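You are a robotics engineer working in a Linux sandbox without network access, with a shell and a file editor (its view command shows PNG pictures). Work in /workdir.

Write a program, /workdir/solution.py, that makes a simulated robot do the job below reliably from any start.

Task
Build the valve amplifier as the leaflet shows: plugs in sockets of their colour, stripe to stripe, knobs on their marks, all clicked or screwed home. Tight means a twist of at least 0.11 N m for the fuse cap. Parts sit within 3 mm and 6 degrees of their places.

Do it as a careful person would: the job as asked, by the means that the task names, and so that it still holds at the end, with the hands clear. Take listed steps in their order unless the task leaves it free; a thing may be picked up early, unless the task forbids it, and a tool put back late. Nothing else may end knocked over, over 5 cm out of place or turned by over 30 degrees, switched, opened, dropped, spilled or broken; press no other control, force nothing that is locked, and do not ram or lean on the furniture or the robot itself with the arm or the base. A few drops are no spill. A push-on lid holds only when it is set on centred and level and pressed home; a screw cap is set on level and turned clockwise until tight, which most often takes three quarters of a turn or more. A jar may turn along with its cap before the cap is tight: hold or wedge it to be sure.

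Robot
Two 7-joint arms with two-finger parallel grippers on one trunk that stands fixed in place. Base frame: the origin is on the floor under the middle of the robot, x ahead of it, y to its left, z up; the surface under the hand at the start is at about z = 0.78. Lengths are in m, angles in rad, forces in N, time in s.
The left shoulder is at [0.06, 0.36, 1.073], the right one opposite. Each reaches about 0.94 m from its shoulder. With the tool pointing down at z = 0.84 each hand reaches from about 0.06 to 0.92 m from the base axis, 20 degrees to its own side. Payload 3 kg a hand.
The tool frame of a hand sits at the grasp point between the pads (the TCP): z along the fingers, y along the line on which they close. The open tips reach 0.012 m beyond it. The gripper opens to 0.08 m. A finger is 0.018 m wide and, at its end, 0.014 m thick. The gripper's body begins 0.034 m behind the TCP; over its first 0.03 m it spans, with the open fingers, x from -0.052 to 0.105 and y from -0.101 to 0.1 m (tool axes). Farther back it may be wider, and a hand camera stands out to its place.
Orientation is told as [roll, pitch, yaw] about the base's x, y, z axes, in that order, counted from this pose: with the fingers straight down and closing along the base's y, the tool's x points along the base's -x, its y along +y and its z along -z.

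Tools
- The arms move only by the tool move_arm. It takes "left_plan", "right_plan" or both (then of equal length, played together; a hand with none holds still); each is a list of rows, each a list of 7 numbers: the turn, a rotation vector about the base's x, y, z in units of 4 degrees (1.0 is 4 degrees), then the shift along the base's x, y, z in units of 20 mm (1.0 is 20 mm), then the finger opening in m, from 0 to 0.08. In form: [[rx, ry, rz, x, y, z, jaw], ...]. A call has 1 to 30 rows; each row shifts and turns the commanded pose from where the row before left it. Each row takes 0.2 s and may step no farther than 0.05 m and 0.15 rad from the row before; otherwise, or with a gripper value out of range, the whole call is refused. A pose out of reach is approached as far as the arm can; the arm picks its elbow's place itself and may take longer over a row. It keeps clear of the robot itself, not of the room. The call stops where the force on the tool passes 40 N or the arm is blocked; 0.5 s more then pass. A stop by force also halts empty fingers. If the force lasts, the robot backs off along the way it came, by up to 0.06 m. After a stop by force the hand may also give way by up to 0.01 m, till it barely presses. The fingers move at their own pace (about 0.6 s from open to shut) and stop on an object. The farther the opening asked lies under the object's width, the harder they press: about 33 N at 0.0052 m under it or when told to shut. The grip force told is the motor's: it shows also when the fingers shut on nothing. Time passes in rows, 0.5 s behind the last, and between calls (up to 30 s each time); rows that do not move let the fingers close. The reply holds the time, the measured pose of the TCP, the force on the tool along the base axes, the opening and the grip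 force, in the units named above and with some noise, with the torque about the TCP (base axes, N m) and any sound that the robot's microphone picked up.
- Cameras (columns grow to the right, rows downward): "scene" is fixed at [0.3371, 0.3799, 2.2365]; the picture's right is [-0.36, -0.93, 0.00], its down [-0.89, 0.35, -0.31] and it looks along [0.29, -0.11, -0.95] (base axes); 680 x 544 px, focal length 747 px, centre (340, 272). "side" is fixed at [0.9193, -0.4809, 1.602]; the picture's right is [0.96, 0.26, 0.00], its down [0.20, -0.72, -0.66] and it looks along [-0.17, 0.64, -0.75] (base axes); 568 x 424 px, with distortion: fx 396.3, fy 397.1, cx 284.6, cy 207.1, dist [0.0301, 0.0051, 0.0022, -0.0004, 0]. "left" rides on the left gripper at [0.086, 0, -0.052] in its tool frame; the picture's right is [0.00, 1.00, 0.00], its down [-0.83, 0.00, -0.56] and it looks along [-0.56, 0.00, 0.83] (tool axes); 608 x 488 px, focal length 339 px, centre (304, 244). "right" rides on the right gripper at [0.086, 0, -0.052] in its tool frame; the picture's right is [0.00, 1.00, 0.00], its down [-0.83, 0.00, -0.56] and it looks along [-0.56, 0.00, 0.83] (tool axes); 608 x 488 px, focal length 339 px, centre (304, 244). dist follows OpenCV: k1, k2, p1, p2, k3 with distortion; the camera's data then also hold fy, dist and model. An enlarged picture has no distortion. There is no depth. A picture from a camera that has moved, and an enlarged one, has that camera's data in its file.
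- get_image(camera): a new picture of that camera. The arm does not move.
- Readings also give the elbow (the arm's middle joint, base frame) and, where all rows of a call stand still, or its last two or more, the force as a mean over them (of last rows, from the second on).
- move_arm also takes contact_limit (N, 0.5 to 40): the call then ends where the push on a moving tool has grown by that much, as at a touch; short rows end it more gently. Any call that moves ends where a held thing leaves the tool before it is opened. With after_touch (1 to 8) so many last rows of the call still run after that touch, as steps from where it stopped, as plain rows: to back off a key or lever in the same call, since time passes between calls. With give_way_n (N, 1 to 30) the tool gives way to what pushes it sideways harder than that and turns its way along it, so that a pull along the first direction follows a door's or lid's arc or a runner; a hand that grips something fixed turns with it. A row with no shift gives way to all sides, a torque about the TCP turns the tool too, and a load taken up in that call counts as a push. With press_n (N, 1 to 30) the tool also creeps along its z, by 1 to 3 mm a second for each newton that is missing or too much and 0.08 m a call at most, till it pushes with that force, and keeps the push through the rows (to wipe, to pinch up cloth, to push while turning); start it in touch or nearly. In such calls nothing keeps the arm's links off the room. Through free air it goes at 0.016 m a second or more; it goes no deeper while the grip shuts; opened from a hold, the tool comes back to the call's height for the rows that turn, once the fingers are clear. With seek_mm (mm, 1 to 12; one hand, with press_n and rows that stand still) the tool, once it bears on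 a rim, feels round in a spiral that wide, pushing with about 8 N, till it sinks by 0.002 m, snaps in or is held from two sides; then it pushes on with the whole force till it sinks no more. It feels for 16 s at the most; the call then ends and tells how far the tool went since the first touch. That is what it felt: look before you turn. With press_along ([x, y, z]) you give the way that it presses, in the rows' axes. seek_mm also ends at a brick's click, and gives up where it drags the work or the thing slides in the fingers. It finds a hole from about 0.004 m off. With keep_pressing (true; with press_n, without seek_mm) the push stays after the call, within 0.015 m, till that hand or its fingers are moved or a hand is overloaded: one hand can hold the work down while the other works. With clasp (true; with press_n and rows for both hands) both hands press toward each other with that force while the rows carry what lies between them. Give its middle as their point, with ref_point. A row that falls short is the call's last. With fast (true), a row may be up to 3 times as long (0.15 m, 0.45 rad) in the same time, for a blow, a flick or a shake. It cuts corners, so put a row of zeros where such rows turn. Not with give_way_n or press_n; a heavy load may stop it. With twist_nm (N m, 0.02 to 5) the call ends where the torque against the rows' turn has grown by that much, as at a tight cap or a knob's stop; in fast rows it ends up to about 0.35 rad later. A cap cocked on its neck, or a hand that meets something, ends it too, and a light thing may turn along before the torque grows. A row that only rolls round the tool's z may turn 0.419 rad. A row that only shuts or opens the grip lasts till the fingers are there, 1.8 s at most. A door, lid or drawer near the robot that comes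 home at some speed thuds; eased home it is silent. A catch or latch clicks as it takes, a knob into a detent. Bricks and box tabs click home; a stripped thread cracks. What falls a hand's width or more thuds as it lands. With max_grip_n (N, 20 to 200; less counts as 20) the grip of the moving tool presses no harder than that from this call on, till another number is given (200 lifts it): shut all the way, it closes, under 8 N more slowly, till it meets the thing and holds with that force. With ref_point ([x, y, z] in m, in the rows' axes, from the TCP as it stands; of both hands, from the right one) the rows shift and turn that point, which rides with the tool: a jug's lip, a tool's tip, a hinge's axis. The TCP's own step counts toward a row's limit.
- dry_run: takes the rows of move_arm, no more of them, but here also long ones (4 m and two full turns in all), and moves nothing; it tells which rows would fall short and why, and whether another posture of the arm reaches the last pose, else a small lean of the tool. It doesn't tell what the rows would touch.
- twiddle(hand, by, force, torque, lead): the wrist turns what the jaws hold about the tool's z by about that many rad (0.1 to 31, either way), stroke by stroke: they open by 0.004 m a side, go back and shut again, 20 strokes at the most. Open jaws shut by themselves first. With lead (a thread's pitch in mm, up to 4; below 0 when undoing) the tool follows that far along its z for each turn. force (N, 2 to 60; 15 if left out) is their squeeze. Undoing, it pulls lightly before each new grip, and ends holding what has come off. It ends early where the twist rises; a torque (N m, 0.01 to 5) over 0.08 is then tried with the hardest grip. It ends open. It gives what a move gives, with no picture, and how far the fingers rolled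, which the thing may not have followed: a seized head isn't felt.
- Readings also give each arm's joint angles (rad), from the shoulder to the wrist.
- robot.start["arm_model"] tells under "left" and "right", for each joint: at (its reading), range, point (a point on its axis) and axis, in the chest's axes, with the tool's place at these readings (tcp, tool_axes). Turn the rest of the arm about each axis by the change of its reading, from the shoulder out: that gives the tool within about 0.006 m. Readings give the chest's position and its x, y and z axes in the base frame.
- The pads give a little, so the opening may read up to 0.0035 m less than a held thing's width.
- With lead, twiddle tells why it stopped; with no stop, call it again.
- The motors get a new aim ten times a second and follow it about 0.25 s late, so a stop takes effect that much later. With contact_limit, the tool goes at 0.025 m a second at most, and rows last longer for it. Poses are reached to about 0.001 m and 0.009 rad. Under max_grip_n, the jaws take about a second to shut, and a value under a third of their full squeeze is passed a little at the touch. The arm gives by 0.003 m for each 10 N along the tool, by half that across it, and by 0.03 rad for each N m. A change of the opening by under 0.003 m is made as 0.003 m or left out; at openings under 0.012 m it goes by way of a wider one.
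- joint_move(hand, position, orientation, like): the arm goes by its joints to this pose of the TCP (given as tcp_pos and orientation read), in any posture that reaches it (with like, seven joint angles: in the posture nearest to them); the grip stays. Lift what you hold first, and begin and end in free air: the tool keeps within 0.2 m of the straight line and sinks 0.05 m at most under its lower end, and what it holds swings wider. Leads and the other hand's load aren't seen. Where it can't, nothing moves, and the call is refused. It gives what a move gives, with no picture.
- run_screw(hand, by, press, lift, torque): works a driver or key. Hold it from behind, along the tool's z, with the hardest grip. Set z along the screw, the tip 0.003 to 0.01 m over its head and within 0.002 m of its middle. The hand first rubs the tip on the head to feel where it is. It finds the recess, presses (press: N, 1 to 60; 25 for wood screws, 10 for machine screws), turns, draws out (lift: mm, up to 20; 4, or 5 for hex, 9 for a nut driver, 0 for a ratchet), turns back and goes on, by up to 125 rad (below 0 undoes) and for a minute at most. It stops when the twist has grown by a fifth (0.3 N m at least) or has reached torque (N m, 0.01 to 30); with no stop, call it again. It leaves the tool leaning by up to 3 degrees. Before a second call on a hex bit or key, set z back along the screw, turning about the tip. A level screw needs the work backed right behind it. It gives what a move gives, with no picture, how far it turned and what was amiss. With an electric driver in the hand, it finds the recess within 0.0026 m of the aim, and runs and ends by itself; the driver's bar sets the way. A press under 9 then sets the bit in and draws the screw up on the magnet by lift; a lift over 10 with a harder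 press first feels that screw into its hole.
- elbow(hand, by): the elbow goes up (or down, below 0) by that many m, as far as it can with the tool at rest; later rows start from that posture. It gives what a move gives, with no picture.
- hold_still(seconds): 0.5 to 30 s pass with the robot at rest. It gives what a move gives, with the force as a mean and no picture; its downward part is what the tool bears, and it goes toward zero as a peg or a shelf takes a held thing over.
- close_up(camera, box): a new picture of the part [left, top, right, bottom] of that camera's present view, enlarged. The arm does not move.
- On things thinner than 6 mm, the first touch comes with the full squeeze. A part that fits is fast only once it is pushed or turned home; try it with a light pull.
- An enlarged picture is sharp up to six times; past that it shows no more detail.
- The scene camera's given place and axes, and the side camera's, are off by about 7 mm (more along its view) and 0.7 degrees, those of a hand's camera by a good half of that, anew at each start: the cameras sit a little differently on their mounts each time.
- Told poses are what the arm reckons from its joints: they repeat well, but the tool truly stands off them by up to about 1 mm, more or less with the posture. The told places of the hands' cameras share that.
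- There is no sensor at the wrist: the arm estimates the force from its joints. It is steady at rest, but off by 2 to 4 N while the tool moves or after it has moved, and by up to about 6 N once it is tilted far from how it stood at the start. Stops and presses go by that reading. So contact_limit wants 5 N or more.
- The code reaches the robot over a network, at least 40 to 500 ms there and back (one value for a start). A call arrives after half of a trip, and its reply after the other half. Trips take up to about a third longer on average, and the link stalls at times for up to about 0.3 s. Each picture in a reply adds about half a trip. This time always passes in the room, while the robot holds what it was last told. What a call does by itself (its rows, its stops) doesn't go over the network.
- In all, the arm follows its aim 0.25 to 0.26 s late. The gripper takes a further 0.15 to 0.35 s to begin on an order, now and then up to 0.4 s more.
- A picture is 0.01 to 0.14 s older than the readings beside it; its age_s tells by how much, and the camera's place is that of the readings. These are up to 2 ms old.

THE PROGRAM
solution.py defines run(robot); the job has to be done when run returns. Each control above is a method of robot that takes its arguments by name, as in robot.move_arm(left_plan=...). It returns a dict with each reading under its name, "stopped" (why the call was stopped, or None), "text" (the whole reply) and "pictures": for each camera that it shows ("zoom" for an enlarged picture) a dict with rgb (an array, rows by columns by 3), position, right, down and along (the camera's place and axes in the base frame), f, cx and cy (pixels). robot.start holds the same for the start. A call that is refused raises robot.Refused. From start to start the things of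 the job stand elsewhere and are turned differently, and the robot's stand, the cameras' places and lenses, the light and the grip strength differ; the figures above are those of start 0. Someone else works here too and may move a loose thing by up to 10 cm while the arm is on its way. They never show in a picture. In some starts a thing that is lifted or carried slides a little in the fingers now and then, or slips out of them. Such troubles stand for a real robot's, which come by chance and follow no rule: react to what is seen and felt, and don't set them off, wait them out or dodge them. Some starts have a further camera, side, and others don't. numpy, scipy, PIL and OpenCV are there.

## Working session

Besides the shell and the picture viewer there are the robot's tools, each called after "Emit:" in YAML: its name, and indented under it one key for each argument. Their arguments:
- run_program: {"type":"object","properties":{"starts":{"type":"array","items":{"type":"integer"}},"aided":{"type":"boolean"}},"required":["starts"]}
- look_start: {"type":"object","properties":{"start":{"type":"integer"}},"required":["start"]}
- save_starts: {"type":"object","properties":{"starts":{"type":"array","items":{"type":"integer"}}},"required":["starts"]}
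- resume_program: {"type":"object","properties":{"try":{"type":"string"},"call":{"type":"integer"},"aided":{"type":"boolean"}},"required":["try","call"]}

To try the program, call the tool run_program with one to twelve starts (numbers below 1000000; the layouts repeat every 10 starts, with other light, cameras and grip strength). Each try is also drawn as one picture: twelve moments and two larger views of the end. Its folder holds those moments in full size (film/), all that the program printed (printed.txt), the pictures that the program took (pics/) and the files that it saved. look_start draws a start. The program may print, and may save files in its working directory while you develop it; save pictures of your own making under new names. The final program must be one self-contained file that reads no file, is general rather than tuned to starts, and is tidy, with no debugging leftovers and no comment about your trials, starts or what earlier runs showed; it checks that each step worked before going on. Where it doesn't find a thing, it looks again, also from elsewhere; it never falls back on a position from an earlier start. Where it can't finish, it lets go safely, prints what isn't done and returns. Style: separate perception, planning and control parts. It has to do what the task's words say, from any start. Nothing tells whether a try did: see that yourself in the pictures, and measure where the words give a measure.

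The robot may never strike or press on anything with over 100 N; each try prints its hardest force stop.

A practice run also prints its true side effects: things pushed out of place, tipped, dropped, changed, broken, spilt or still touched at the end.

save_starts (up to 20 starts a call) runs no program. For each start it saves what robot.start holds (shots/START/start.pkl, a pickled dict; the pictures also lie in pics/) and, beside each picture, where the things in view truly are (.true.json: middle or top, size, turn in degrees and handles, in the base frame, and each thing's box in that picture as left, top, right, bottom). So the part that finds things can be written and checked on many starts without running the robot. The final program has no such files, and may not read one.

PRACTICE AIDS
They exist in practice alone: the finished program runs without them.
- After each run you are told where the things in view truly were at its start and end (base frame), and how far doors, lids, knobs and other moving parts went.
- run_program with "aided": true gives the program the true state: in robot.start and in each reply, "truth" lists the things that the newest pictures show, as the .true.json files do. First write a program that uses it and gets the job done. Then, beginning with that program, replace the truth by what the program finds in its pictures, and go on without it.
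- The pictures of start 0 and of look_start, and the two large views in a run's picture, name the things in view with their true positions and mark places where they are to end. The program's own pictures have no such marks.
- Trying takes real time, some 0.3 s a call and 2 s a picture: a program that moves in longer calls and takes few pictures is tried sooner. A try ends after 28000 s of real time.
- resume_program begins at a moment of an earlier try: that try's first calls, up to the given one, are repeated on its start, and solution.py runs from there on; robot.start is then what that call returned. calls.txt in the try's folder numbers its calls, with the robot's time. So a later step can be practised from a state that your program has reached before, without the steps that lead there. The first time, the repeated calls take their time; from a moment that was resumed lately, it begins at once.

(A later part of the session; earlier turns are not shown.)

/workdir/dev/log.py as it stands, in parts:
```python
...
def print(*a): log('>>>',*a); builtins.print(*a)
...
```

```bash
cd /workdir && cat src/32_space.py src/34_plan.py src/36_sight.py
```

```text
def solid_points(solids, step):
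    return np.concatenate([pose.apply(shape.surface(step)) for shape, pose in solids])


HAND_POINTS = np.concatenate([solid_points(HAND_SOLIDS[:1], 7 * MM), solid_points(HAND_SOLIDS[1:3], 21 * MM),
                              solid_points(HAND_SOLIDS[3:6], 9 * MM), solid_points(HAND_SOLIDS[6:], 25 * MM)])
FOREARM_POINTS = solid_points([(rod(-120, 120, 52), Pose()), (rod(0, 300, 58), Pose(R=rot_y(np.pi / 2)))], 40 * MM)


@lru_cache(50)
def hand_points(opening):
    return np.concatenate([HAND_POINTS, solid_points(finger_solids(opening), 6.5 * MM)])


@cache
def skin(shape, step):
    return shape.surface(step)


def load_points(kind, grip):
    return grip.inverse().apply(skin(kind.shape, 10 * MM))


class Space:
    """The bench as a height map. What clears it can also be lifted straight up."""

    CELL = 1 * MM
    MARGINS = np.array([1, 3, 6, 11, 22]) * MM
    HEADROOM = np.array([1, 2.5, 3, 4, 20]) * MM
    LOW, HIGH = np.array([-0.30, -0.75]), np.array([0.45, 0.75])

    def __init__(self, chassis, parts, floor=0.0):
        self.frame = chassis.inverse()
        x, y = (np.arange(a, b, self.CELL) for a, b in zip(self.LOW, self.HIGH))
        on_mat = np.outer((x > MAT.low[0]) & (x < MAT.high[0]), (y > MAT.low[1]) & (y < MAT.high[1]))
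        heights = np.where(on_mat, MAT.top, MAT.bottom) + floor
        # The leaflet and the appliances behind the mat lean away from it.
        behind = np.maximum(x - MAT.high[0] - 10 * MM, 0)[:, None]
        leaflet = np.where(behind > 0, MAT.top + 50 * MM + 1.8 * behind, -1)
        heights = np.maximum(heights, np.where(abs(y) < 0.225, leaflet, MAT.bottom + 1.6 * behind - 15 * MM))
        self.heights = heights.astype(np.float32)
        for shape, place in CHASSIS_SOLIDS:
            self._add(shape, Pose(place))
        for part in parts:
            self._add(part.kind.shape, self.frame @ part.pose)
        self.heights = cv2.morphologyEx(self.heights, cv2.MORPH_CLOSE, np.ones((3, 3), np.uint8))
        self.grown = [self.heights]
        for extra in np.diff(self.MARGINS, prepend=0):
            size = 2 * round(extra / self.CELL) + 1
            self.grown.append(cv2.dilate(self.grown[-1], cv2.getStructuringElement(cv2.MORPH_ELLIPSE, (size, size))))
        del self.grown[0]

    def _cells(self, local):
        index = np.rint((local[..., :2] - self.LOW.astype(local.dtype)) / self.CELL).astype(np.int32)
        rows, columns = self.heights.shape
        return np.clip(index[..., 0], 0, rows - 1) * columns + np.clip(index[..., 1], 0, columns - 1)

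    def _add(self, shape, pose):
        points = pose.apply(skin(shape, self.CELL))
        np.maximum.at(self.heights.ravel(), self._cells(points), points[:, 2].astype(np.float32))

    def gaps(self, poses, points, levels=slice(None)):
        """For each margin and each pose, the least height of the points over the bench."""
        local = self.frame @ poses
        points = points.astype(np.float32)
        gaps = [np.zeros((len(self.grown[levels]), 0))]
        for first in range(0, len(local), 400):
            some = local[first:first + 400]
            world = points @ np.swapaxes(some.R, 1, 2).astype(np.float32) + some.p[:, None].astype(np.float32)
            cells = self._cells(world)
            gaps.append([(world[..., 2] - heights.ravel()[cells]).min(axis=1) for heights in self.grown[levels]])
        return np.concatenate(gaps, axis=1)

    def room(self, poses, points):
        """1 where the points have plenty of room at a pose, down to 0 where they barely clear, else -1."""
        room = np.full(len(poses), -1.0)
        some = self.gaps(poses, points[::11], slice(0, 1))[0] > self.HEADROOM[0]
        grades = np.clip(self.gaps(poses[some], points, slice(0, 4)) / self.HEADROOM[:4, None], 0, 1)
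        room[some] = np.where(grades[0] >= 1, 0.05 + np.array([0.45, 0.3, 0.2]) @ grades[1:], -1.0)
        return room

    def lift(self, poses, points):
        """How far each pose has to rise for the points to be safe in fast travel."""
        return np.maximum(self.HEADROOM[-1] - self.gaps(poses, points, slice(-1, None))[0], 0)

    def covers(self, part):
        """Whether something lies over a part, so that it cannot be lifted."""
        points = part.pose.apply(core_points(part.kind.shape))
        points = self.frame.apply(points[points[:, 2] > part.middle[2]])
        return np.any(self.heights.ravel()[self._cells(points)] > points[:, 2] + 6 * MM)

    def is_free(self, place, radius):
        """Whether a disc at this place would have nothing on it."""
        disc = np.multiply.outer(np.linspace(0, radius, 5), heading(np.arange(24) * 15 * DEG)).reshape(-1, 3)
        return self.gaps(Pose().shifted([place]), disc, slice(2, 3))[0, 0] > -2 * MM

    def bare_spots(self, radius, wishes):
        """For each wished place the nearest other spot on the mat that has this much free room all round."""
        room = cv2.distanceTransform((abs(self.heights - MAT.top) < 1 * MM).astype(np.uint8), cv2.DIST_C, 3) * self.CELL
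        cells = 5 * np.argwhere(room[::5, ::5] > radius)
        places = self.frame.inverse() @ Pose().shifted(np.insert(self.LOW + self.CELL * cells, 2, MAT.top, axis=1))
        costs, spots = -2 * np.minimum(room[tuple(cells.T)], radius + 30 * MM), []
        for wish in wishes:
            if np.isfinite(costs).any():
                spots.append(places[np.argmin(costs + level_distance(places.p, wish))])
                costs[level_distance(places.p, spots[-1].p) < 60 * MM] = np.inf
        return spots

    def in_sight(self, eyes, targets):
        """For an eye, or for each of several, which of the targets nothing hides."""
        eyes, targets = self.frame.apply(eyes), self.frame.apply(targets)
        toward = unit(eyes[..., None, :] - targets)
        points = targets[:, None] + toward[..., None, :] * np.arange(8, 160, 4)[:, None] * MM
        return np.all(points[..., 2] > self.heights.ravel()[self._cells(points)], axis=-1)


def route(reach, space, start, goal, points):
    """Tool poses that rise, cross over everything and end straight over the goal, or None."""
    def leg(a, b):
        path = reach.between(a, b)
        needed = path.p[:, 2] + space.lift(path, points)
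        arch = np.minimum(np.maximum.accumulate(needed), np.maximum.accumulate(needed[::-1])[::-1])
        return path.raised(arch - path.p[:, 2])

    def drawn_in(pose, by):
        pose = pose.raised(space.lift(Pose.stack([pose]), points)[0])
        return pose.shifted(by * unit((reach.shoulder - pose.p) * [1, 1, 0]))

    best, most = None, -np.inf
    for by in (0.0, 0.04, 0.1, -0.05):
        stops = [start, drawn_in(start, by), drawn_in(goal, by), goal] if by else [start, goal]
        path = Pose.stack([leg(a, b) for a, b in zip(stops, stops[1:])])
        posture = reach.posture(path)
        jerk = np.linalg.norm(np.diff(path.R, axis=0), axis=(1, 2)).max()
        if min(posture.ease[[0, -1]]) < -0.25:
            return None
        merit = posture.ease.min() - 10 * max(jerk - 0.25, 0)
        if merit > most:
            best, most = path, merit
        if most > min(posture.ease[0], posture.ease[-1], 0.1) - 0.05:
            break
    return best if most > -0.6 else None


class Bench:
    """What is known about the chassis, the parts and the stand rings."""

    def __init__(self, chassis):
        self.chassis, self.parts = chassis, []
        self.spaces = lru_cache(4)(Space)

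    def space(self, *without, floor=0.0):
        return self.spaces(self.chassis, tuple(part for part in self.parts if part not in without), floor)

    def swap(self, old, new):
        self.parts = [part for part in self.parts if part is not old] + ([new] if new else [])
        return new

    def loose(self, *kinds):
        return [part for part in self.parts if part.seat is None and part.kind in kinds]

    def built(self):
        return [part for part in self.parts if part.seat is not None]

    def missing(self, kind):
        return len(kind.seats) - sum(part.kind is kind for part in self.parts)

    def free_seats(self, kind):
        taken = [part.seat for part in self.parts if part.kind is kind]
        return [seat for seat in range(len(kind.seats)) if seat not in taken]

    def seat_pose(self, kind, seat):
        return self.chassis @ Pose(kind.seats[seat])

    def neighbours(self, part, gap):
        """The loose parts of the kit that come nearer to this one than the gap, the nearest first."""
        gaps = {other: gap_between(part, other) for other in self.loose(*LEAFLET) if other is not part}
        return sorted((other for other in gaps if gaps[other] < gap), key=gaps.get)


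def gap_between(a, b):
    spines = [part.pose.apply(np.linspace(0, 2 * part.kind.middle, 9)) for part in (a, b)]
    return level_distance(spines[0][:, None], spines[1]).min() - a.kind.shape.radius - b.kind.shape.radius


@dataclass
class Move:
    """One hand takes a part and sets it down again."""
    part: Part
    hand: str
    grip: Pose              # the tool in the part's frame
    width: float
    goal: Pose
    cost: float
    seat: int = None
    ring: Part = None


def cheapest(moves):
    return min(filter(None, moves), key=lambda move: move.cost, default=None)


LEAST_GAP = 2.5 * MM        # between a part and each open finger


@cache
def gripping_points(width, gap=LEAST_GAP):
    """The hand, with the fingers both on a part and open."""
    return np.concatenate([hand_points(width + 2 * gap), solid_points(finger_solids(width)[:2], 6.5 * MM)])


@cache
def grip_styles(kind):
    """Tool poses in a part's frame that pinch it along its y axis, the widths held, and their costs.

    There are two rows of costs: for a move to a resting place and for one to the seat.
    """
    # Columns: tilt, skew and slope of the tool in degrees; height, sideways shift and retreat of the pads in millimetres.
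    rows = grid(range(-180, 180, 10 if kind.plug else 5), [0], [0], kind.grip_heights / MM, [0], [0, 2.5, 5, 7.5, 9.5])
    if kind is COVER:
        rows = np.vstack([rows, grid(range(-45, 46, 5), range(-24, 25, 8), range(-14, 15, 7), [40, 46, 51], range(-21, 22, 7), [0])])
    (tilt, skew, slope), (height, aside, retreat) = rows.T[:3] * DEG, rows.T[3:] * MM
    axes, askew = rot_z(skew) @ rot_x(slope) @ rot_y(tilt) @ TOOL_DOWN, np.hypot(skew, slope)
    grips = Pose(np.column_stack([aside, 0 * aside, height]) - (PAD_AHEAD + retreat)[:, None] * axes[..., 2], axes)
    points, rank = skin(kind.shape, 1 * MM), abs(height[:, None] - kind.grip_heights).argmin(axis=1)
    widths = np.array([np.ptp(points[abs(points[:, 2] - z) < 10 * MM, 0]) for z in kind.grip_heights])[rank]
    pinched = [grips.apply(7.5 * MM * UP) + side * (widths / 2 - 4 * MM)[:, None] * axes[..., 1] for side in (-1, 1)]
    sound = [k for k in np.flatnonzero(kind.shape.holds(np.array(pinched)).all(axis=0))
             if not kind.shape.holds(grips[k].apply(HAND_POINTS), 4 * MM).any()]
    widths = np.minimum((widths + 18 * MM * np.sin(askew)) / np.cos(askew), FULL_OPENING - 2 * LEAST_GAP).round(3)
    costs = (0.06 * rank + 6 * askew + 0.015 * (retreat / MM) ** 2
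             + 0.002 * (aside / MM) ** 2 + 0.006 * ((height - kind.grip_heights[rank]) / MM) ** 2)
    seating = tilt_cost(grips) + np.where((askew > 0) | (tilt != 0) & (kind.fastening == "screw"), np.inf, 0)
    return grips[sound], widths[sound], np.array([costs, costs + seating])[:, sound]


def tilt_cost(tools):
    tilt = np.pi - tools.lean
    return np.where(tilt < 72 * DEG, 0.25 * tilt + 0.5 * tilt ** 2, np.inf)


class Planner:
    """Chooses the next move: straight to a seat if it can, else by way of a resting place."""

    LAMP_CORNER = np.array([0.10, 0.21])    # the wrist keeps out of the quarter that begins here
    BETWEEN_ARMS = np.array([0.6, 0.0, 0.0])
    NEAR = 0.09             # a part within this distance may be in the hand's way
    DETOUR = 0.6            # the cost of setting a part down on the way

    def __init__(self, bench, reaches):
        self.bench, self.reaches = bench, reaches
        self.random, self.whim = np.random.default_rng(0), 0.0

    def add_costs(self, costs, hand, space, widths, tools, budget):
        """Adds how awkward it is to hold a part with the tool at these poses. What passes the budget becomes infinite."""
        shape, reach = tools.p.shape[:-1], self.reaches[hand]
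        costs, widths, tools = np.broadcast_to(costs, shape).flatten(), np.broadcast_to(widths, shape).ravel(), Pose.stack([tools])
        slope = abs(tools.R[:, 2, 1])
        costs += np.where(slope < 0.55, 2 * slope + tilt_cost(tools) + self.whim * self.random.random(len(costs)), np.inf)
        some = np.flatnonzero(costs < budget)
        if len(some):
            posture = reach.posture(tools[some])
            ease = np.minimum(posture.ease, reach.posture(tools[some].raised(0.08)).ease)
            at_lamp = np.all(space.frame.apply(tools[some].apply(-0.25 * UP))[:, :2] > self.LAMP_CORNER, axis=1)
            clear = (ease > 0) & ~at_lamp
            clear[clear] = space.gaps(posture.forearm[clear], FOREARM_POINTS, slice(-1, None))[0] > 10 * MM
            costs[some] += np.where(clear, 0.8 * (1 - ease), np.inf)
        for width in np.unique(widths):
            some = (costs < budget) & (widths == width)
            room = space.room(tools[some], gripping_points(width))
            costs[some] += np.where(room > 0, 1.2 * (1 - room), np.inf)
        return np.where(costs < budget, costs, np.inf).reshape(shape)

    def moves(self, part, goals, space, seating=False):
        """For each goal a good move that brings the part there, or None. A goal may be turned about its axis."""
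        kind, best = part.kind, [None] * len(goals)
        if not goals or space.covers(part):
            return best
        turns = np.arange(0, 360, 90 if kind is COVER else 10) * DEG
        picking = turns + (0 if part.standing or kind is COVER else bearing(part.pose.R[2]))
        askew = 1 - np.cos(kind.symmetry * (turns - picking[:, None]))
        askew = np.where(askew < 1e-3, 0, np.inf) if seating else 0.2 * askew * part.standing
        starts, ends = part.pose @ spins(picking), Pose.stack(goals)[:, None, None] @ spins(turns)
        styles, widths, costs = grip_styles(kind)
        costs = costs[int(seating)]
        bounds = costs + sum(tilt_cost(poses @ styles[:, None]).min(axis=1) for poses in (starts, ends[0]))
        order = np.argsort(bounds)
        for some, hand in itertools.product(np.split(order, np.arange(2, 30) ** 3), HANDS):
            budget = cheapest(best).cost + 0.3 if any(best) else 12
            some = some[bounds[some] < budget - 0.3]
            if not len(some):
                continue
            at_start = self.add_costs(costs[some, None], hand, space, widths[some, None], starts @ styles[some, None], budget)
            useful = np.isfinite(at_start).any(axis=1)
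            some, paired = some[useful], at_start[useful, :, None] + askew
            tools = ends @ styles[some, None]
            totals = self.add_costs(paired.min(axis=1), hand, space, widths[some, None], tools, budget)
            for goal, total in enumerate(totals):
                for style, turn in zip(*np.unravel_index(np.argsort(total, axis=None)[:3], total.shape) if total.size else ()):
                    if total[style, turn] < (best[goal].cost if best[goal] else np.inf):
                        grip = Pose(R=rot_z(picking[paired[style, :, turn].argmin()])) @ styles[some[style]]
                        move = Move(part, hand, grip, widths[some[style]], tools[goal, style, turn] @ grip.inverse(), total[style, turn])
                        best[goal] = move if self.can_carry(move, space) else best[goal]
        return best

    def can_carry(self, move, space):
        points = np.concatenate([hand_points(move.width)[::3], load_points(move.part.kind, move.grip)])
        return route(self.reaches[move.hand], space, move.part.pose @ move.grip, move.goal @ move.grip, points) is not None

    def seating(self, part, space):
        seats = self.bench.free_seats(part.kind)[:1 if part.kind is KNOB else None]
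        moves = self.moves(part, [self.bench.seat_pose(part.kind, seat) for seat in seats], space, seating=True)
        return cheapest(replace(move, seat=seat) for move, seat in zip(moves, seats) if move)

    def rests(self, part, space, standing, away_from=None):
        """Moves that stand a plug in a free ring, or that stand or lay a part on the bare mat."""
        kind, wishes = part.kind, [part.middle, self.BETWEEN_ARMS]
        if standing and kind.plug:
            rings = [ring for ring in self.bench.loose(RING) if space.is_free(ring.pose.p + RING_HEIGHT * UP, kind.shape.radius)]
            places = [(Pose(ring.pose.p + RING_HEIGHT * UP, self.bench.chassis.R), ring) for ring in rings]
        elif standing:
            places = [(spot, None) for spot in space.bare_spots(kind.width / 2 + 12 * MM, 4 * wishes)]
        else:
            places = [(spot @ lying_pose(kind, yaw * DEG), None)
                      for spot in space.bare_spots(kind.size + 6 * MM, wishes) for yaw in range(0, 360, 45)]
        if away_from:
            places = [(goal, ring) for goal, ring in places if gap_between(replace(part, pose=goal), away_from) > self.NEAR]
        moves = self.moves(part, [goal for goal, _ in places], space)
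        return sorted((replace(move, ring=ring) for move, (_, ring) in zip(moves, places) if move), key=lambda move: move.cost)

    def detour(self, part, space, standing, onward):
        """The best move to a resting place, counting the cost of going on from there."""
        options = [(move, onward(replace(part, pose=move.goal))) for move in self.rests(part, space, standing)[:8 if part.standing else 4]]
        return cheapest(replace(move, cost=move.cost + self.DETOUR + after.cost) for move, after in options if after)

    def advance(self, part, space):
        """The best move that brings a part nearer to its seat, or None."""
        def seating(rested):
            turns = (0, 90, 180, 270) if part.kind.mark and not (part.standing and part.marked) else (0,)
            options = (self.seating(replace(rested, pose=rested.pose @ Pose(R=rot_z(turn * DEG))), space) for turn in turns)
            return next(filter(None, options), None)

        def standing_up(rested):
            return cheapest(self.rests(rested, space, True))

        direct = seating(part) if part.standing else None
        if direct and direct.cost < 2 * self.DETOUR:
            return replace(direct, part=part)
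        move = cheapest([direct, self.detour(part, space, True, seating)])
        if not move and not part.standing:
            move = self.detour(part, space, False, standing_up)
        if not move:
            move = cheapest(self.rests(part, space, True))
            move = move if move and (move.cost > 4 * self.DETOUR or not part.standing) else None
        return move and replace(move, part=part)

    def clear_away(self, other, part):
        space = self.bench.space(other)
        return cheapest(self.rests(other, space, True, part)) or cheapest(self.rests(other, space, False, part))

    def next_move(self, kind):
        """A move for a part of this kind, or for one that is in the way; None if there is none."""
        parts, move = self.bench.loose(kind), None
        for standing in (True, False):
            move = move or cheapest(self.advance(part, self.bench.space(part)) for part in parts if part.standing == standing)
        pairs = [] if move else [(other, part) for part in parts for other in self.bench.neighbours(part, self.NEAR)]
        pairs.sort(key=lambda pair: self.advance(pair[1], self.bench.space(*pair)) is None)
        return move or next(filter(None, itertools.starmap(self.clear_away, pairs)), None)

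    def opening(self, space, width, tool):
        """The widest useful opening for which the fingers have room."""
        gaps = [gap for gap in (9 * MM, 6 * MM, 4 * MM) if space.room(Pose.stack([tool]), gripping_points(width, gap))[0] >= 0.5]
        return min(width + 2 * max(gaps, default=LEAST_GAP), FULL_OPENING)

    def stroke(self, hand, space, kind, tool):
        """Where a clockwise stroke about the tool's axis should begin, and how far it may turn."""
        turns = np.arange(-40, 41, 2) * DEG
        tools = tool @ spins(turns)
        free = (space.room(tools, gripping_points(kind.width, 7 * MM)) >= 0.5) & (self.reaches[hand].posture(tools).ease > 0)
        stretches = ndimage.label(free | (abs(turns) < 3 * DEG))[0]
        first, last = np.flatnonzero(stretches == stretches[len(turns) // 2])[[0, -1]]
        spare = max(last - first - 18, 0) // 2
        return tools[first + spare], min(turns[last - spare] - turns[first + spare], 36 * DEG)


# ---- Where to look from --------------------------------------------------------------

UNSEEN_HEIGHT = 0.11        # how tall something may be that has not been found yet


def viewpoints(reach, space, target, distances):
    """Reachable, clear tool poses whose camera has the target in view."""
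    yaw, pitch, above, distance = grid(
        np.arange(0, 360, 15) * DEG, np.array([-40, -28, -14, 0, 14, 28]) * DEG, np.array([4, 18]) * DEG, distances).T
    axes = rot_z(yaw) @ rot_y(pitch) @ TOOL_DOWN
    direction = -(axes @ CAMERA_MOUNT.R @ rot_x(above))[..., 2]
    tools = Pose(target + distance[:, None] * direction - axes @ CAMERA_MOUNT.p, axes)
    ease = np.minimum(reach.posture(tools).ease, reach.posture(tools.raised(0.03)).ease)
    tools = tools[(ease > 0.5) & (direction[:, 2] > 0.45)]
    tools = tools[(space.frame @ tools).apply(HAND_POINTS[::9])[..., 0].max(axis=1) < MAT.high[0] - 50 * MM]
    tools = tools[space.lift(tools, hand_points(FULL_OPENING)[::2]) == 0]
    return tools[space.lift(reach.posture(tools).forearm, FOREARM_POINTS) == 0]


def eye_directions(tools, target):
    return unit(tools.apply(CAMERA_MOUNT.p) - target)


def calibration_tour(reach, space, chassis):
    """Tool poses that show the chassis from sides that differ as much as possible."""
    tools, traits = [], []
    for side in (-1, 1):
        target = chassis.apply([0, side * 0.09, 0])
        some = viewpoints(reach, space, target, [0.27])
        tools.append(some[eye_directions(some, target)[:, 2] > 0.62])
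        traits.append(np.column_stack([tools[-1].R[..., 0], 2 * tools[-1].axis, np.full(len(tools[-1]), side / 2)]))
    tools, traits, chosen = Pose.stack(tools), np.concatenate(traits), [0]
    while len(chosen) < 8:
        chosen.append(np.argmax(np.linalg.norm(traits[:, None] - traits[chosen], axis=2).min(axis=1)))
    return sorted(tools[chosen], key=lambda tool: reach.posture(tool).roll)


def survey_tour(reach, space, chassis, slant):
    """Tool poses that show this arm's half of the bench from above, leaning toward the slant."""
    side, tour = np.sign(reach.shoulder[1]), []
    for x, y in [(-12, 4), (14, 4), (14, 18), (12, 33), (10, 50), (-12, 52), (-12, 36), (-12, 20)]:
        target = chassis.apply([x / 100, side * y / 100, MAT.top])
        tools = viewpoints(reach, space, target, [0.33])
        if len(tools):
            turning = abs(reach.posture(tools).roll - np.mean(reach.roll_range))
            tour.append(tools[np.argmax(eye_directions(tools, target) @ unit(UP + slant) - 0.02 * turning)])
    return tour


def close_tour(reach, space, surroundings, part):
    """Tool poses for close views of a part, each adding the most to those before it."""
    tools = viewpoints(reach, space, part.middle, [0.16, 0.2, 0.25, 0.31])
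    eyes, directions = tools.apply(CAMERA_MOUNT.p), eye_directions(tools, part.middle)
    posture = reach.posture(tools)
    worth = (surroundings.in_sight(eyes, part.pose.apply(part.kind.shape.hull[::3])).mean(axis=1)
             - 1.5 * np.linalg.norm(eyes - part.middle, axis=1) + 0.2 * posture.ease
             - 0.04 * abs(posture.roll - np.mean(reach.roll_range)) - 2 * (directions[:, 2] - 0.82) ** 2)
    sides = np.zeros((len(tools), 1), bool)
    if part.kind.plug and part.standing:
        outward = heading(np.arange(24) * 15 * DEG)
        sides = (directions @ outward.T > 0.3) & surroundings.in_sight(eyes, part.pose.p + PLUG_RADIUS * outward + 8 * MM * UP)
    novelty = np.full(len(tools), 0.9)
    for _ in range(min(len(tools), 6)):
        best = np.argmax(worth + novelty + 1.5 * sides.mean(axis=1))
        yield tools[best]
        novelty = np.minimum(novelty, np.linalg.norm(directions - directions[best], axis=1))
        sides &= ~sides[best]
```

```bash
cd /workdir && cat src/40_arm.py src/42_lookout.py src/44_fitter.py src/46_run.py; cat dev/lib.py dev/ed.py
```

```text
# ======================================================================================
# Control
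# ======================================================================================

class Setback(Exception):
    """A step that did not work out; the hand has to be freed and the bench looked at again."""


class Arm:
    """Moves one hand and takes its camera's pictures."""

    def __init__(self, robot, hand):
        self.robot, self.hand = robot, hand
        self.reach = Reach(robot.start["arm_model"][hand], robot.start["chest position"])
        self.mount_error, self.white = np.zeros(6), np.ones(3)
        self.frame = Pose()     # brings what this arm reckons into line with the other one
        self.reply = robot.start
        self.aim = self.pose
        self.jaw = FULL_OPENING
        self.load = None        # the kind of part in the hand, and the tool's pose in that part's frame
        self.heard = ""
        self.home = Pose(self.reach.shoulder * [1, 1.25, 1] + [0.3, 0, 0], TOOL_DOWN)

    def reading(self, name):
        return self.reply[f"{self.hand}_{name}"]

    @property
    def pose(self):
        turn = Rotation.from_euler("xyz", self.reading("orientation")).as_matrix()
        return self.frame @ Pose(self.reading("tcp_pos"), turn @ TOOL_DOWN)

    @property
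    def width(self):
        return self.reading("width")

    @property
    def force(self):
        return np.array(self.reading("ft_force"))

    @property
    def points(self):
        """The hand and what it holds, as points in the tool frame."""
        points = hand_points(round(max(self.width, self.jaw), 3))
        return np.concatenate([points, load_points(*self.load)]) if self.load else points

    def note(self, reply):
        self.reply = reply
        self.heard += " ".join(line for line in reply["text"].splitlines() if line.startswith("heard"))
        if reply["stopped"]:
            self.aim = self.pose
        return reply["stopped"]

    def row(self, start, end):
        turn, shift = rotation_vector(end.R @ start.R.T) / (4 * DEG), (end.p - start.p) / (20 * MM)
        return [float(value) for value in (*turn @ self.frame.R, *shift @ self.frame.R, self.jaw)]

    def play(self, poses, **options):
        """Goes through the poses, one a row. Returns why it was stopped, if it was."""
        for first in range(0, len(poses), 30):
            some = poses[first:first + 30]
            rows = [self.row(a, b) for a, b in zip([self.aim, *some], some)]
            self.aim = some[-1]
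            if self.note(self.robot.move_arm(**{f"{self.hand}_plan": rows}, **options)):
                return self.reply["stopped"]
        return None

    @staticmethod
    def paced(path, step, turn=0.13):
        """The path as a list of poses no farther apart than the step and the turn."""
        turns = rotation_vector(path.R[1:] @ np.swapaxes(path.R[:-1], 1, 2))
        shifts = np.diff(path.p, axis=0)
        efforts = np.maximum(np.linalg.norm(shifts, axis=1) / step, np.linalg.norm(turns, axis=1) / turn) + 1e-9
        marks = np.concatenate([[0], np.cumsum(efforts)])
        places = np.interp(spaced(0, marks[-1], 1)[1:], marks, np.arange(len(path)))
        legs = np.minimum(places.astype(int), len(shifts) - 1)
        return [Pose(path.p[k] + (s - k) * shifts[k], rotation((s - k) * turns[k]) @ path.R[k])
                for s, k in zip(places, legs)]

    def line(self, goal, step=15 * MM, **options):
        return self.play(self.paced(Pose.stack([self.aim, goal]), step), **options)

    def set_jaw(self, opening, **options):
        self.jaw = float(np.clip(opening, 0, FULL_OPENING))
        self.play([self.aim], **options)

    def travel(self, space, goal):
        """Goes to a pose in free air, over whatever stands between."""
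        path = route(self.reach, space, self.aim, goal, self.points)
        if path is None:
            raise Setback(f"the {self.hand} arm finds no way")
        rise = self.paced(Pose.stack([self.aim, path[0]]), 20 * MM)
        sink = self.paced(Pose.stack([path[-1], goal]), 20 * MM)
        stopped = self.play(rise + [path[0]] + self.paced(path, 40 * MM) + [path[-1]] + sink)
        if not stopped and np.linalg.norm(self.pose.p - goal.p) > 2 * MM:
            self.aim = self.pose
            stopped = self.line(goal)
        if stopped or np.linalg.norm(self.pose.p - goal.p) > 4 * MM:
            self.aim = self.pose
            raise Setback(f"the {self.hand} arm did not arrive ({stopped or 'out of reach'})")

    def over(self, space, pose):
        """The lowest pose straight over this one from which the hand may travel."""
        return pose.raised(space.lift(Pose.stack([pose]), self.points)[0])

    def lower(self, goal, heights, limit=9):
        """Sinks to each of these heights over the goal, making up for the arm's lag. Returns whether something stopped it."""
        for height in heights:
            lag = rotation(np.clip(rotation_vector(self.aim.R @ self.pose.R.T), -0.01, 0.01) / 2)
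            drift = np.clip(self.aim.p - self.pose.p, -1.5 * MM, 1.5 * MM) / 2
            if self.line(Pose(goal.p + drift + height * UP, lag @ goal.R), 4 * MM, contact_limit=limit):
                return True
        return False

    def picture(self, target=None, radius=None):
        """A view through the hand's camera, enlarged to a ball round the target if one is given."""
        if target is None:
            picture = self.robot.get_image(camera=self.hand)["pictures"][self.hand]
        else:
            whole = View(self.robot.start["pictures"][self.hand])
            whole.told = self.pose @ CAMERA_MOUNT
            whole.remount(self.mount_error)
            half = whole.size / 2 * np.clip(2 * radius / whole.pixel_size(target) / whole.size[1], 1 / 6, 0.95)
            middle = np.clip(whole.project(target), half, whole.size - half)
            box = [int(round(edge)) for edge in (*(middle - half), *(middle + half))]
            picture = self.robot.close_up(camera=self.hand, box=box)["pictures"]["zoom"]
        view = View(picture, self.white, self.pose, self.width)
        view.told = self.frame @ view.told
        return view.remount(self.mount_error)


class Crew:
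    """The two arms, of which only one is over the bench at a time."""

    def __init__(self, robot):
        self.arms = {hand: Arm(robot, hand) for hand in HANDS}

    def park(self, space, but=None):
        for arm in self.arms.values():
            if arm.hand != but and np.linalg.norm(arm.aim.p - arm.home.p) > 10 * MM:
                arm.travel(space, arm.home)

    def call(self, hand, space):
        self.park(space, but=hand)
        return self.arms[hand]


class Lookout:
    """Takes the pictures that keep the model of the bench true."""

    PLAUSIBLE, FOUND, SURE = 0.15, 0.33, 0.45       # grades of a part's score

    def __init__(self, robot, crew):
        self.robot, self.crew = robot, crew
        self.bench, self.surveys = Bench(self.find_chassis()), 0
        for hand in HANDS:
            self.calibrate(hand)

    def find_chassis(self):
        def views():
            yield from (View(self.robot.start["pictures"][camera]) for camera in (*HANDS, "scene"))
            for arm in self.crew.arms.values():
                arm.line(arm.home, 30 * MM)
            yield View(self.robot.get_image(camera="scene")["pictures"]["scene"])
            for arm in self.crew.arms.values():
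                for inward in (0.0, 0.5, 1.0):
                    arm.line(arm.home.shifted([0.25, -inward * arm.home.p[1], 0]), 30 * MM)
                    yield arm.picture()
                arm.line(arm.home, 30 * MM)

        for chassis in map(spot_chassis, views()):
            if chassis is not None:
                return chassis
        raise Setback("the chassis was not found")

    def calibrate(self, hand):
        """Finds how a hand's camera sits on its mount, and where its arm reckons the chassis to be."""
        bench, views = self.bench, []
        space = bench.space(floor=UNSEEN_HEIGHT)
        arm = self.crew.call(hand, space)
        for _ in self.visits(arm, space, calibration_tour(arm.reach, space, bench.chassis)):
            views.append(arm.picture())
        arm.mount_error, chassis, count = calibrate(views, bench.chassis, [4 * MM, 0.007, 30 * MM, 0.1])
        if count < 3:
            raise Setback(f"the {hand} camera could not make out the chassis")
        arm.white = deck_colour(views, chassis)
        if hand == HANDS[0]:
            bench.chassis = chassis
        arm.frame = bench.chassis @ chassis.inverse()
        arm.aim = arm.frame @ arm.aim

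    @staticmethod
    def visits(arm, space, tour):
        """Brings the hand to each pose of a tour that it can get to."""
        arm.jaw = FULL_OPENING
        for tool in tour:
            if route(arm.reach, space, arm.aim, tool, arm.points) is not None:
                arm.travel(space, tool)
                yield tool

    def survey(self):
        """Looks over the whole bench for the loose parts, from another side each time."""
        bench, views = self.bench, []
        slant = 0.35 * heading(2.4 * self.surveys) * (self.surveys > 0)
        self.surveys += 1
        space = bench.space(floor=UNSEEN_HEIGHT)
        for hand in reversed(HANDS):
            arm = self.crew.call(hand, space)
            views += [arm.picture() for _ in self.visits(arm, space, survey_tour(arm.reach, space, bench.chassis, slant))]
        before = bench.loose(*LEAFLET)
        bench.parts = [part for part in bench.parts if part not in before]
        wanted = {kind: bench.missing(kind) for kind in LEAFLET} | {RING: 9}
        for part in find_parts(views, bench.chassis, wanted, before, bench.built(), bench.space()):
            self.admit(part)

    def admit(self, part):
        """Adds a find to the bench if it is missing there, after a close look if it is doubtful."""
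        def welcome(part):
            lacking = part.kind is RING or self.bench.missing(part.kind)
            return lacking and not any(overlap(part, other) for other in self.bench.parts)

        if part.score < (self.FOUND if part.kind is RING else self.PLAUSIBLE) or not welcome(part):
            return
        if part.score < self.SURE or part.kind is SHIELD and not part.standing:
            part = self.examine(replace(part, doubt=DISTURBED if part.score < self.FOUND else SIGHTED), floor=UNSEEN_HEIGHT)
        if part and welcome(part):
            self.bench.swap(None, replace(part, doubt=SIGHTED))
            if part.kind.plug and part.pose.lean < 10 * DEG:
                self.admit(Part(RING, Pose(part.pose.p - RING_HEIGHT * UP), self.SURE))

    def examine(self, part, hand=None, floor=0.0):
        """The part as close views show it, or None if they do not. A hand that is to take it also reads its mark."""
        arms, kind = self.crew.arms, part.kind
        space, surroundings = self.bench.space(floor=floor), self.bench.space(part)
        nearest = min(arms, key=lambda hand: level_distance(arms[hand].reach.shoulder, part.middle))
        arm, views, found = self.crew.call(hand or nearest, space), [], None
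        for _ in self.visits(arm, space, close_tour(arm.reach, space, surroundings, part)):
            views.append(arm.picture(part.middle, kind.size + 2 * part.doubt + 6 * MM))
            if len(views) < 2:
                continue
            found = measure(part, views, surroundings)
            unread = hand and kind.mark and found.standing and not found.marked
            if found.score < self.PLAUSIBLE or not unread and (found.score > self.SURE or len(views) > 2):
                break
        return found if found and found.score > self.FOUND else None

    def in_place(self, arm, part):
        """Whether one picture from where the hand is now agrees that the part is at its pose."""
        view = arm.picture(part.middle, part.kind.size + 12 * MM)
        return confirms(view, part, self.bench.space(part))


class Fitter:
    """Carries out one move: takes the part, brings it over and sets it down or builds it in."""

    PUSHES = (30, 36)       # forces in newtons for a first and a second try at a push fit
    TIGHT = 0.15            # the twist in newton metres that the fuse cap is given
    PITCH = 1.5             # of its thread, in millimetres

    def __init__(self, move, crew, planner, lookout):
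        self.move, self.kind, self.planner, self.lookout, self.bench = move, move.part.kind, planner, lookout, planner.bench
        self.arm = crew.call(move.hand, self.bench.space())
        self.grip = move.grip

    def run(self):
        self.take()
        try:
            self.bring()
            if self.move.seat is None:
                self.set_down(self.move.goal)
            else:
                self.build_in()
        except Setback:
            if self.holding:
                self.put_back()
            raise

    @property
    def holding(self):
        return self.arm.jaw == 0 and 0.6 * self.move.width < self.arm.width < self.move.width + 3 * MM

    @property
    def held(self):
        return Part(self.kind, self.arm.pose @ self.grip.inverse())

    @property
    def height(self):
        return self.held.pose.p[2] - self.move.goal.p[2]

    def require(self, condition, failure):
        if not condition:
            raise Setback(f"the {self.kind.name} {failure}")

    def take(self):
        arm, part = self.arm, self.move.part
        tool = part.pose @ self.grip
        arm.jaw = self.planner.opening(self.bench.space(part), self.move.width, tool)
        arm.travel(self.bench.space(), arm.over(self.bench.space(), tool))
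        self.require(self.lookout.in_place(arm, part), "is no longer where it was")
        self.require(not arm.lower(tool, [(arm.aim.p[2] - tool.p[2]) * 0.6, 0]), "could not be reached")
        arm.set_jaw(0)
        self.require(self.holding, "was not gripped")
        self.bench.swap(part, None)
        for other in self.bench.neighbours(part, 20 * MM):
            if not other.standing:
                self.bench.swap(other, replace(other, doubt=DISTURBED))
        arm.load = self.kind, self.grip

    def bring(self):
        """Carries the part over its goal and sees how it sits in the fingers there."""
        arm, space = self.arm, self.bench.space()
        arm.travel(space, arm.over(space, self.move.goal @ self.grip))
        self.require(self.holding, "slipped out")
        held = measure_held(self.held, arm.picture(self.held.middle, self.kind.size + 12 * MM))
        self.grip = held.pose.inverse() @ arm.pose
        arm.load = self.kind, self.grip
        arm.line(arm.over(space, self.move.goal @ self.grip), 8 * MM)

    def put_back(self):
        space = self.bench.space()
        self.arm.travel(space, self.arm.over(space, self.move.part.pose @ self.grip))
        self.set_down(self.move.part.pose)

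    def set_down(self, goal):
        self.arm.lower(goal @ self.grip, [13 * MM, -12 * MM], limit=7)
        self.let_go(replace(self.held, doubt=SIGHTED if self.held.standing else DISTURBED))

    def let_go(self, part):
        arm = self.arm
        arm.line(arm.pose, 5 * MM)
        arm.set_jaw(self.planner.opening(self.bench.space(), self.move.width, arm.pose))
        arm.load = None
        self.bench.swap(None, part)
        arm.line(arm.over(self.bench.space(), arm.aim), 8 * MM)

    def build_in(self):
        self.enter()
        if self.kind.fastening == "snap":
            self.require(any(self.push_home(force) for force in self.PUSHES), "did not click home")
        elif self.kind.fastening == "screw":
            self.screw_home()
        part = Part(self.kind, self.move.goal, doubt=MEASURED, seat=self.move.seat)
        self.let_go(part)
        if not self.lookout.in_place(self.arm, part):
            print("not seen in place")

    def enter(self):
        """Lowers the part into or onto its counterpart, feeling round if it comes to bear on the rim."""
        arm, lead_in = self.arm, self.kind.lead_in
        entered = 3 * MM if self.kind.fastening == "rest" else lead_in - 3 * MM
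        offsets = [np.zeros(3), *heading(np.arange(5) * 144 * DEG) * 1.5 * MM, *heading(np.arange(8) * 135 * DEG) * 3 * MM]
        for offset in offsets:
            arm.lower((self.move.goal @ self.grip).shifted(offset), [lead_in + 10 * MM, lead_in + 3 * MM, -12 * MM], limit=10)
            self.require(self.holding, "slipped out")
            if self.height < entered:
                return
            arm.line(arm.pose.raised(lead_in + 15 * MM - self.height), 8 * MM)
        self.require(False, "does not go in")

    def push_home(self, force):
        """Pushes till the part clicks or the force is reached. Where no click was heard, a light pull tells if it is fast."""
        arm = self.arm
        arm.heard = ""
        for _ in range(15):
            if "snap" in arm.heard or arm.force[2] > force or arm.play([arm.aim.raised(-2.5 * MM)]):
                break
        if "snap" in arm.heard:
            return True
        arm.line(arm.pose, 5 * MM)
        before = self.height
        arm.line(arm.aim.raised(3.5 * MM))
        return self.height < before + 1.2 * MM

    def screw_home(self):
        """Turns the cap in strokes short enough for the hand to clear its neighbours, till it is tight twice running."""
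        arm, tight, turned = self.arm, 0, 0.0
        start, stroke = self.planner.stroke(arm.hand, self.bench.space(), self.kind, self.move.goal @ self.grip)
        top = arm.pose.p[2]
        while tight < 2:
            self.require(turned < 35, "does not come tight")
            sunk = min(turned / (2 * np.pi) * self.PITCH, 4.5) * MM
            arm.line(Pose([*start.p[:2], top - sunk], start.R))
            stopped = arm.note(arm.robot.twiddle(hand=arm.hand, by=stroke, force=15, torque=self.TIGHT, lead=self.PITCH))
            arm.aim, arm.jaw = arm.pose, arm.width
            tight, turned = tight + 1 if stopped and "torque asked" in stopped else 0, turned + stroke


class Builder:
    """Works through the leaflet."""

    TRIES = 3              # setbacks that one step of the leaflet may have

    def __init__(self, robot):
        self.crew = Crew(robot)
        self.lookout = Lookout(robot, self.crew)
        self.bench = self.lookout.bench
        self.planner = Planner(self.bench, {hand: arm.reach for hand, arm in self.crew.arms.items()})

    def build(self):
        self.lookout.survey()
        for kind in LEAFLET:
            for attempt in range(self.TRIES):
                try:
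                    self.fit_all(kind)
                    break
                except Setback as setback:
                    print(f"Setback: {setback}.")
                    self.planner.whim = 0.3 * attempt
                    self.recover()
            else:
                return
            self.planner.whim = 0.0

    def fit_all(self, kind):
        for _ in range(25):
            if not self.bench.free_seats(kind):
                return
            if self.bench.missing(kind):
                raise Setback(f"a {kind.name} has not been found")
            Fitter(self.choose_move(kind), self.crew, self.planner, self.lookout).run()
        raise Setback(f"the {kind.name} gets no nearer to its seat")

    def choose_move(self, kind):
        """Plans a move, and plans it again after a close look at the things that it depends on."""
        for part in self.bench.loose(*LEAFLET):
            if part.doubt > SIGHTED:
                self.refresh(part)
        while True:
            move = self.planner.next_move(kind)
            if not move:
                raise Setback(f"no way was found to take a {kind.name}")
            unmeasured = [part for part in (move.ring, move.part) if part and part.doubt > MEASURED]
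            if not unmeasured:
                return move
            for part in unmeasured:
                self.refresh(part, move.hand)

    def refresh(self, part, hand=None):
        if not self.bench.swap(part, self.lookout.examine(part, hand)):
            raise Setback(f"a {part.kind.name} is not where it was")

    def recover(self):
        """Frees the hands and looks at the bench anew."""
        for arm in self.crew.arms.values():
            arm.aim, arm.load = arm.pose, None
            if arm.jaw == 0:
                arm.set_jaw(arm.width + 10 * MM)
        self.lookout.survey()


def run(robot):
    builder = Builder(robot)
    builder.build()
    builder.crew.park(builder.bench.space())
    print("Left:", [kind.name for kind in LEAFLET if builder.bench.free_seats(kind)])
import glob,sys,pickle,time,os
sys.path.insert(0,'/workdir/dev')
for _f in sorted(glob.glob('/workdir/src/*.py')):
    exec(compile(open(_f).read(),_f,'exec'))
from mont import mont
np.set_printoptions(precision=4,suppress=True,linewidth=200)
def mkview(d):
    if 'png' in d: d=dict(d,rgb=cv2.imdecode(d['png'],1))
    v=View(d,d.get("white",np.ones(3)),tool=d.get('tool') and Pose(*d['tool']),opening=d.get('opening')); return v
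def dataset(k):
    d=pickle.load(open(glob.glob(f'/workdir/runs/00[89]_start{k}/data.pkl')[0],'rb'))
    return [mkview(v) for v in d['survey']],Pose(*d['chassis'][0]),d['truth']
STARTS=[0,1,2,3,4,5,6,7,8,9,10,14,17]
KINDS={k.name:k for k in LEAFLET}
def tri(obs):
    A=np.zeros((3,3));b=np.zeros(3)
    for v,uv in obs:
        r=unit(v.rays(uv));M=np.eye(3)-np.outer(r,r);A+=M;b+=M@v.camera.p
    return np.linalg.solve(A,b)
def gam(rgb,g=0.5): return (255*(rgb/255.)**g).astype(np.uint8)[...,::-1].copy()
def draw(v,items,g=.6,crop=None,size=300):
    im=gam(v.rgb,g); off=np.zeros(2); k=1
    if crop is not None:
        c=v.project(crop[0]); r=crop[1]/v.pixel_size(crop[0]); k=size/2/r; off=c-r
        im=cv2.warpAffine(im,np.array([[k,0,-k*off[0]],[0,k,-k*off[1]]]),(size,size),flags=cv2.INTER_CUBIC)
    for kind,pose,*col in items:
        p,_=kind.shape.outline(pose.inverse().apply(v.camera.p),2*MM)
        p=pose.apply(p); sh=v.shows(p)
        for q in ((v.project(p)-off)*k)[sh]: cv2.circle(im,(int(q[0]*16),int(q[1]*16)),14,col[0] if col else (255,0,255),-1,cv2.LINE_AA,4)
    return im
def label(im,t): cv2.putText(im,t,(3,14),0,.45,(0,0,0),3); cv2.putText(im,t,(3,14),0,.45,(0,255,255),1); return im
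def sub(f,a,b,n=1):
    f='/workdir/src/'+f if '/' not in f else f
    s=open(f).read(); assert a in s,(f,a); open(f,'w').write(s.replace(a,b) if n==0 else s.replace(a,b,n))
def between(f,a,b,new):
    f='/workdir/src/'+f if '/' not in f else f
    s=open(f).read(); i=s.index(a); j=s.index(b,i) if b else len(s); open(f,'w').write(s[:i]+new+s[j:])
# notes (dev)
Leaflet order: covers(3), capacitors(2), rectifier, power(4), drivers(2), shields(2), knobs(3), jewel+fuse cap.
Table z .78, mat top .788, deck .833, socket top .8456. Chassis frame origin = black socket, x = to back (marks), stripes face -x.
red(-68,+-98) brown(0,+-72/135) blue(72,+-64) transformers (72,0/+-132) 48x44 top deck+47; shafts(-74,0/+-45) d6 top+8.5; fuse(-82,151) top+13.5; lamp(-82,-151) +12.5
chassis (x .7336): y= L0 .1895, L1,2,8 .1395, L3 .04, L4,5 -.01, L6 .09, L9 .29, L7 (.7836,.04); rings at chassis+(-.131+.075i, .245+.075j)
```

```bash
cd /workdir && ls runs/014_start0 && tail -25 runs/014_start0/log.txt | cut -c1-220 && tail -8 runs/014_start0/calls.txt | cut -c1-400; echo; tail -22 runs/014_start6/log.txt | cut -c1-220
```

```text
calls.txt
film
film.png
log.txt
pics
printed.txt
rec.pkl
solution.py
    try: _run(Spy(robot))
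         ~~~~^^^^^^^^^^^^
  File "solution.py", line 2021, in run
    builder.build()
    ~~~~~~~~~~~~~^^
  File "solution.py", line 1977, in build
    self.recover()
    ~~~~~~~~~~~~^^
  File "solution.py", line 2016, in recover
    self.lookout.survey()
    ~~~~~~~~~~~~~~~~~~~^^
  File "solution.py", line 2056, in w
    t=time.time(); r=f(*a,**k); _S['dt']=time.time()-t; after(r,*a,**k); return r
                     ~^^^^^^^^
  File "solution.py", line 1777, in survey
    views += [arm.picture() for _ in self.visits(arm, space, survey_tour(arm.reach, space, bench.chassis, slant))]
                                     ~~~~~~~~~~~^^^^^^^^^^^^^^^^^^^^^^^^^^^^^^^^^^^^^^^^^^^^^^^^^^^^^^^^^^^^^^^^^
  File "solution.py", line 1766, in visits
    arm.travel(space, tool)
    ~~~~~~~~~~^^^^^^^^^^^^^
  File "solution.py", line 1668, in travel
    raise Setback(f"the {self.hand} arm did not arrive ({stopped or 'out of reach'})")
<run_path>.Setback: the right arm did not arrive (out of reach)

 178   210 c95 end
88 197.3 s move_arm
89 198.6 s move_arm
90 200.4 s move_arm
91 201.3 s move_arm
92 202.5 s move_arm
93 204.4 s move_arm
94 208.7 s move_arm
95 209.5 s move_arm

    builder.build()
    ~~~~~~~~~~~~~^^
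  File "solution.py", line 1977, in build
    self.recover()
    ~~~~~~~~~~~~^^
  File "solution.py", line 2016, in recover
    self.lookout.survey()
    ~~~~~~~~~~~~~~~~~~~^^
  File "solution.py", line 2056, in w
    t=time.time(); r=f(*a,**k); _S['dt']=time.time()-t; after(r,*a,**k); return r
                     ~^^^^^^^^
  File "solution.py", line 1777, in survey
    views += [arm.picture() for _ in self.visits(arm, space, survey_tour(arm.reach, space, bench.chassis, slant))]
                                     ~~~~~~~~~~~^^^^^^^^^^^^^^^^^^^^^^^^^^^^^^^^^^^^^^^^^^^^^^^^^^^^^^^^^^^^^^^^^
  File "solution.py", line 1766, in visits
    arm.travel(space, tool)
    ~~~~~~~~~~^^^^^^^^^^^^^
  File "solution.py", line 1668, in travel
    raise Setback(f"the {self.hand} arm did not arrive ({stopped or 'out of reach'})")
<run_path>.Setback: the right arm did not arrive (out of reach)

 632   806 c370 end
```

```bash
cd /workdir && python -c "
import pickle,numpy as np
np.set_printoptions(precision=4,suppress=True)
s=pickle.load(open('shots/0/start.pkl','rb'))
print(s.keys())
for h in ('left','right'):
    m=s['arm_model'][h]
    for k,v in m.items(): print(h,k,np.array(v).round(4).tolist())
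print(s['text'][:1500])
"
```

```text
dict_keys(['stopped', 'text', 'time_s', 'left_tcp_pos', 'left_orientation', 'left_ft_force', 'left_moment', 'left_width', 'left_grasp_force', 'left_joint angles', 'left_elbow', 'right_tcp_pos', 'right_orientation', 'right_ft_force', 'right_moment', 'right_width', 'right_grasp_force', 'right_joint angles', 'right_elbow', 'chest position', 'chest axes', 'pictures', 'arm_model'])
left at [-0.1853, -0.3602, 0.0169, 2.3442, 0.0073, 1.1589, -0.1719]
left range [[-2.8623, 2.8623], [-1.7279, 1.7279], [-2.8623, 2.8623], [0.1047, 3.0369], [-2.8623, 2.8623], [-0.576, 3.1241], [-3.6477, 2.0769]]
left point [[0.06, 0.36, 0.0], [0.06, 0.36, 0.0], [-0.0495, 0.3395, 0.2957], [0.0266, 0.3523, 0.3248], [0.4058, 0.4178, 0.2462], [0.4058, 0.4178, 0.2462], [0.4924, 0.4328, 0.139]]
left axis [[0.0, 0.0, -1.0], [-0.1844, 0.9829, 0.0], [0.3465, 0.065, -0.9358], [-0.1689, 0.9856, 0.0059], [-0.9023, -0.157, 0.4015], [-0.1717, 0.9851, -0.0007], [0.0011, 0.0009, 1.0]]Traceback (most recent call last):
  File "<string>", line 8, in <module>
    for k,v in m.items(): print(h,k,np.array(v).round(4).tolist())
                                    ~~~~~~~~~~~~~~~~~^^^
numpy._core._exceptions._UFuncOutputCastingError: Cannot cast ufunc 'multiply' output from dtype('float64') to dtype('bool') with casting rule 'same_kind'
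```

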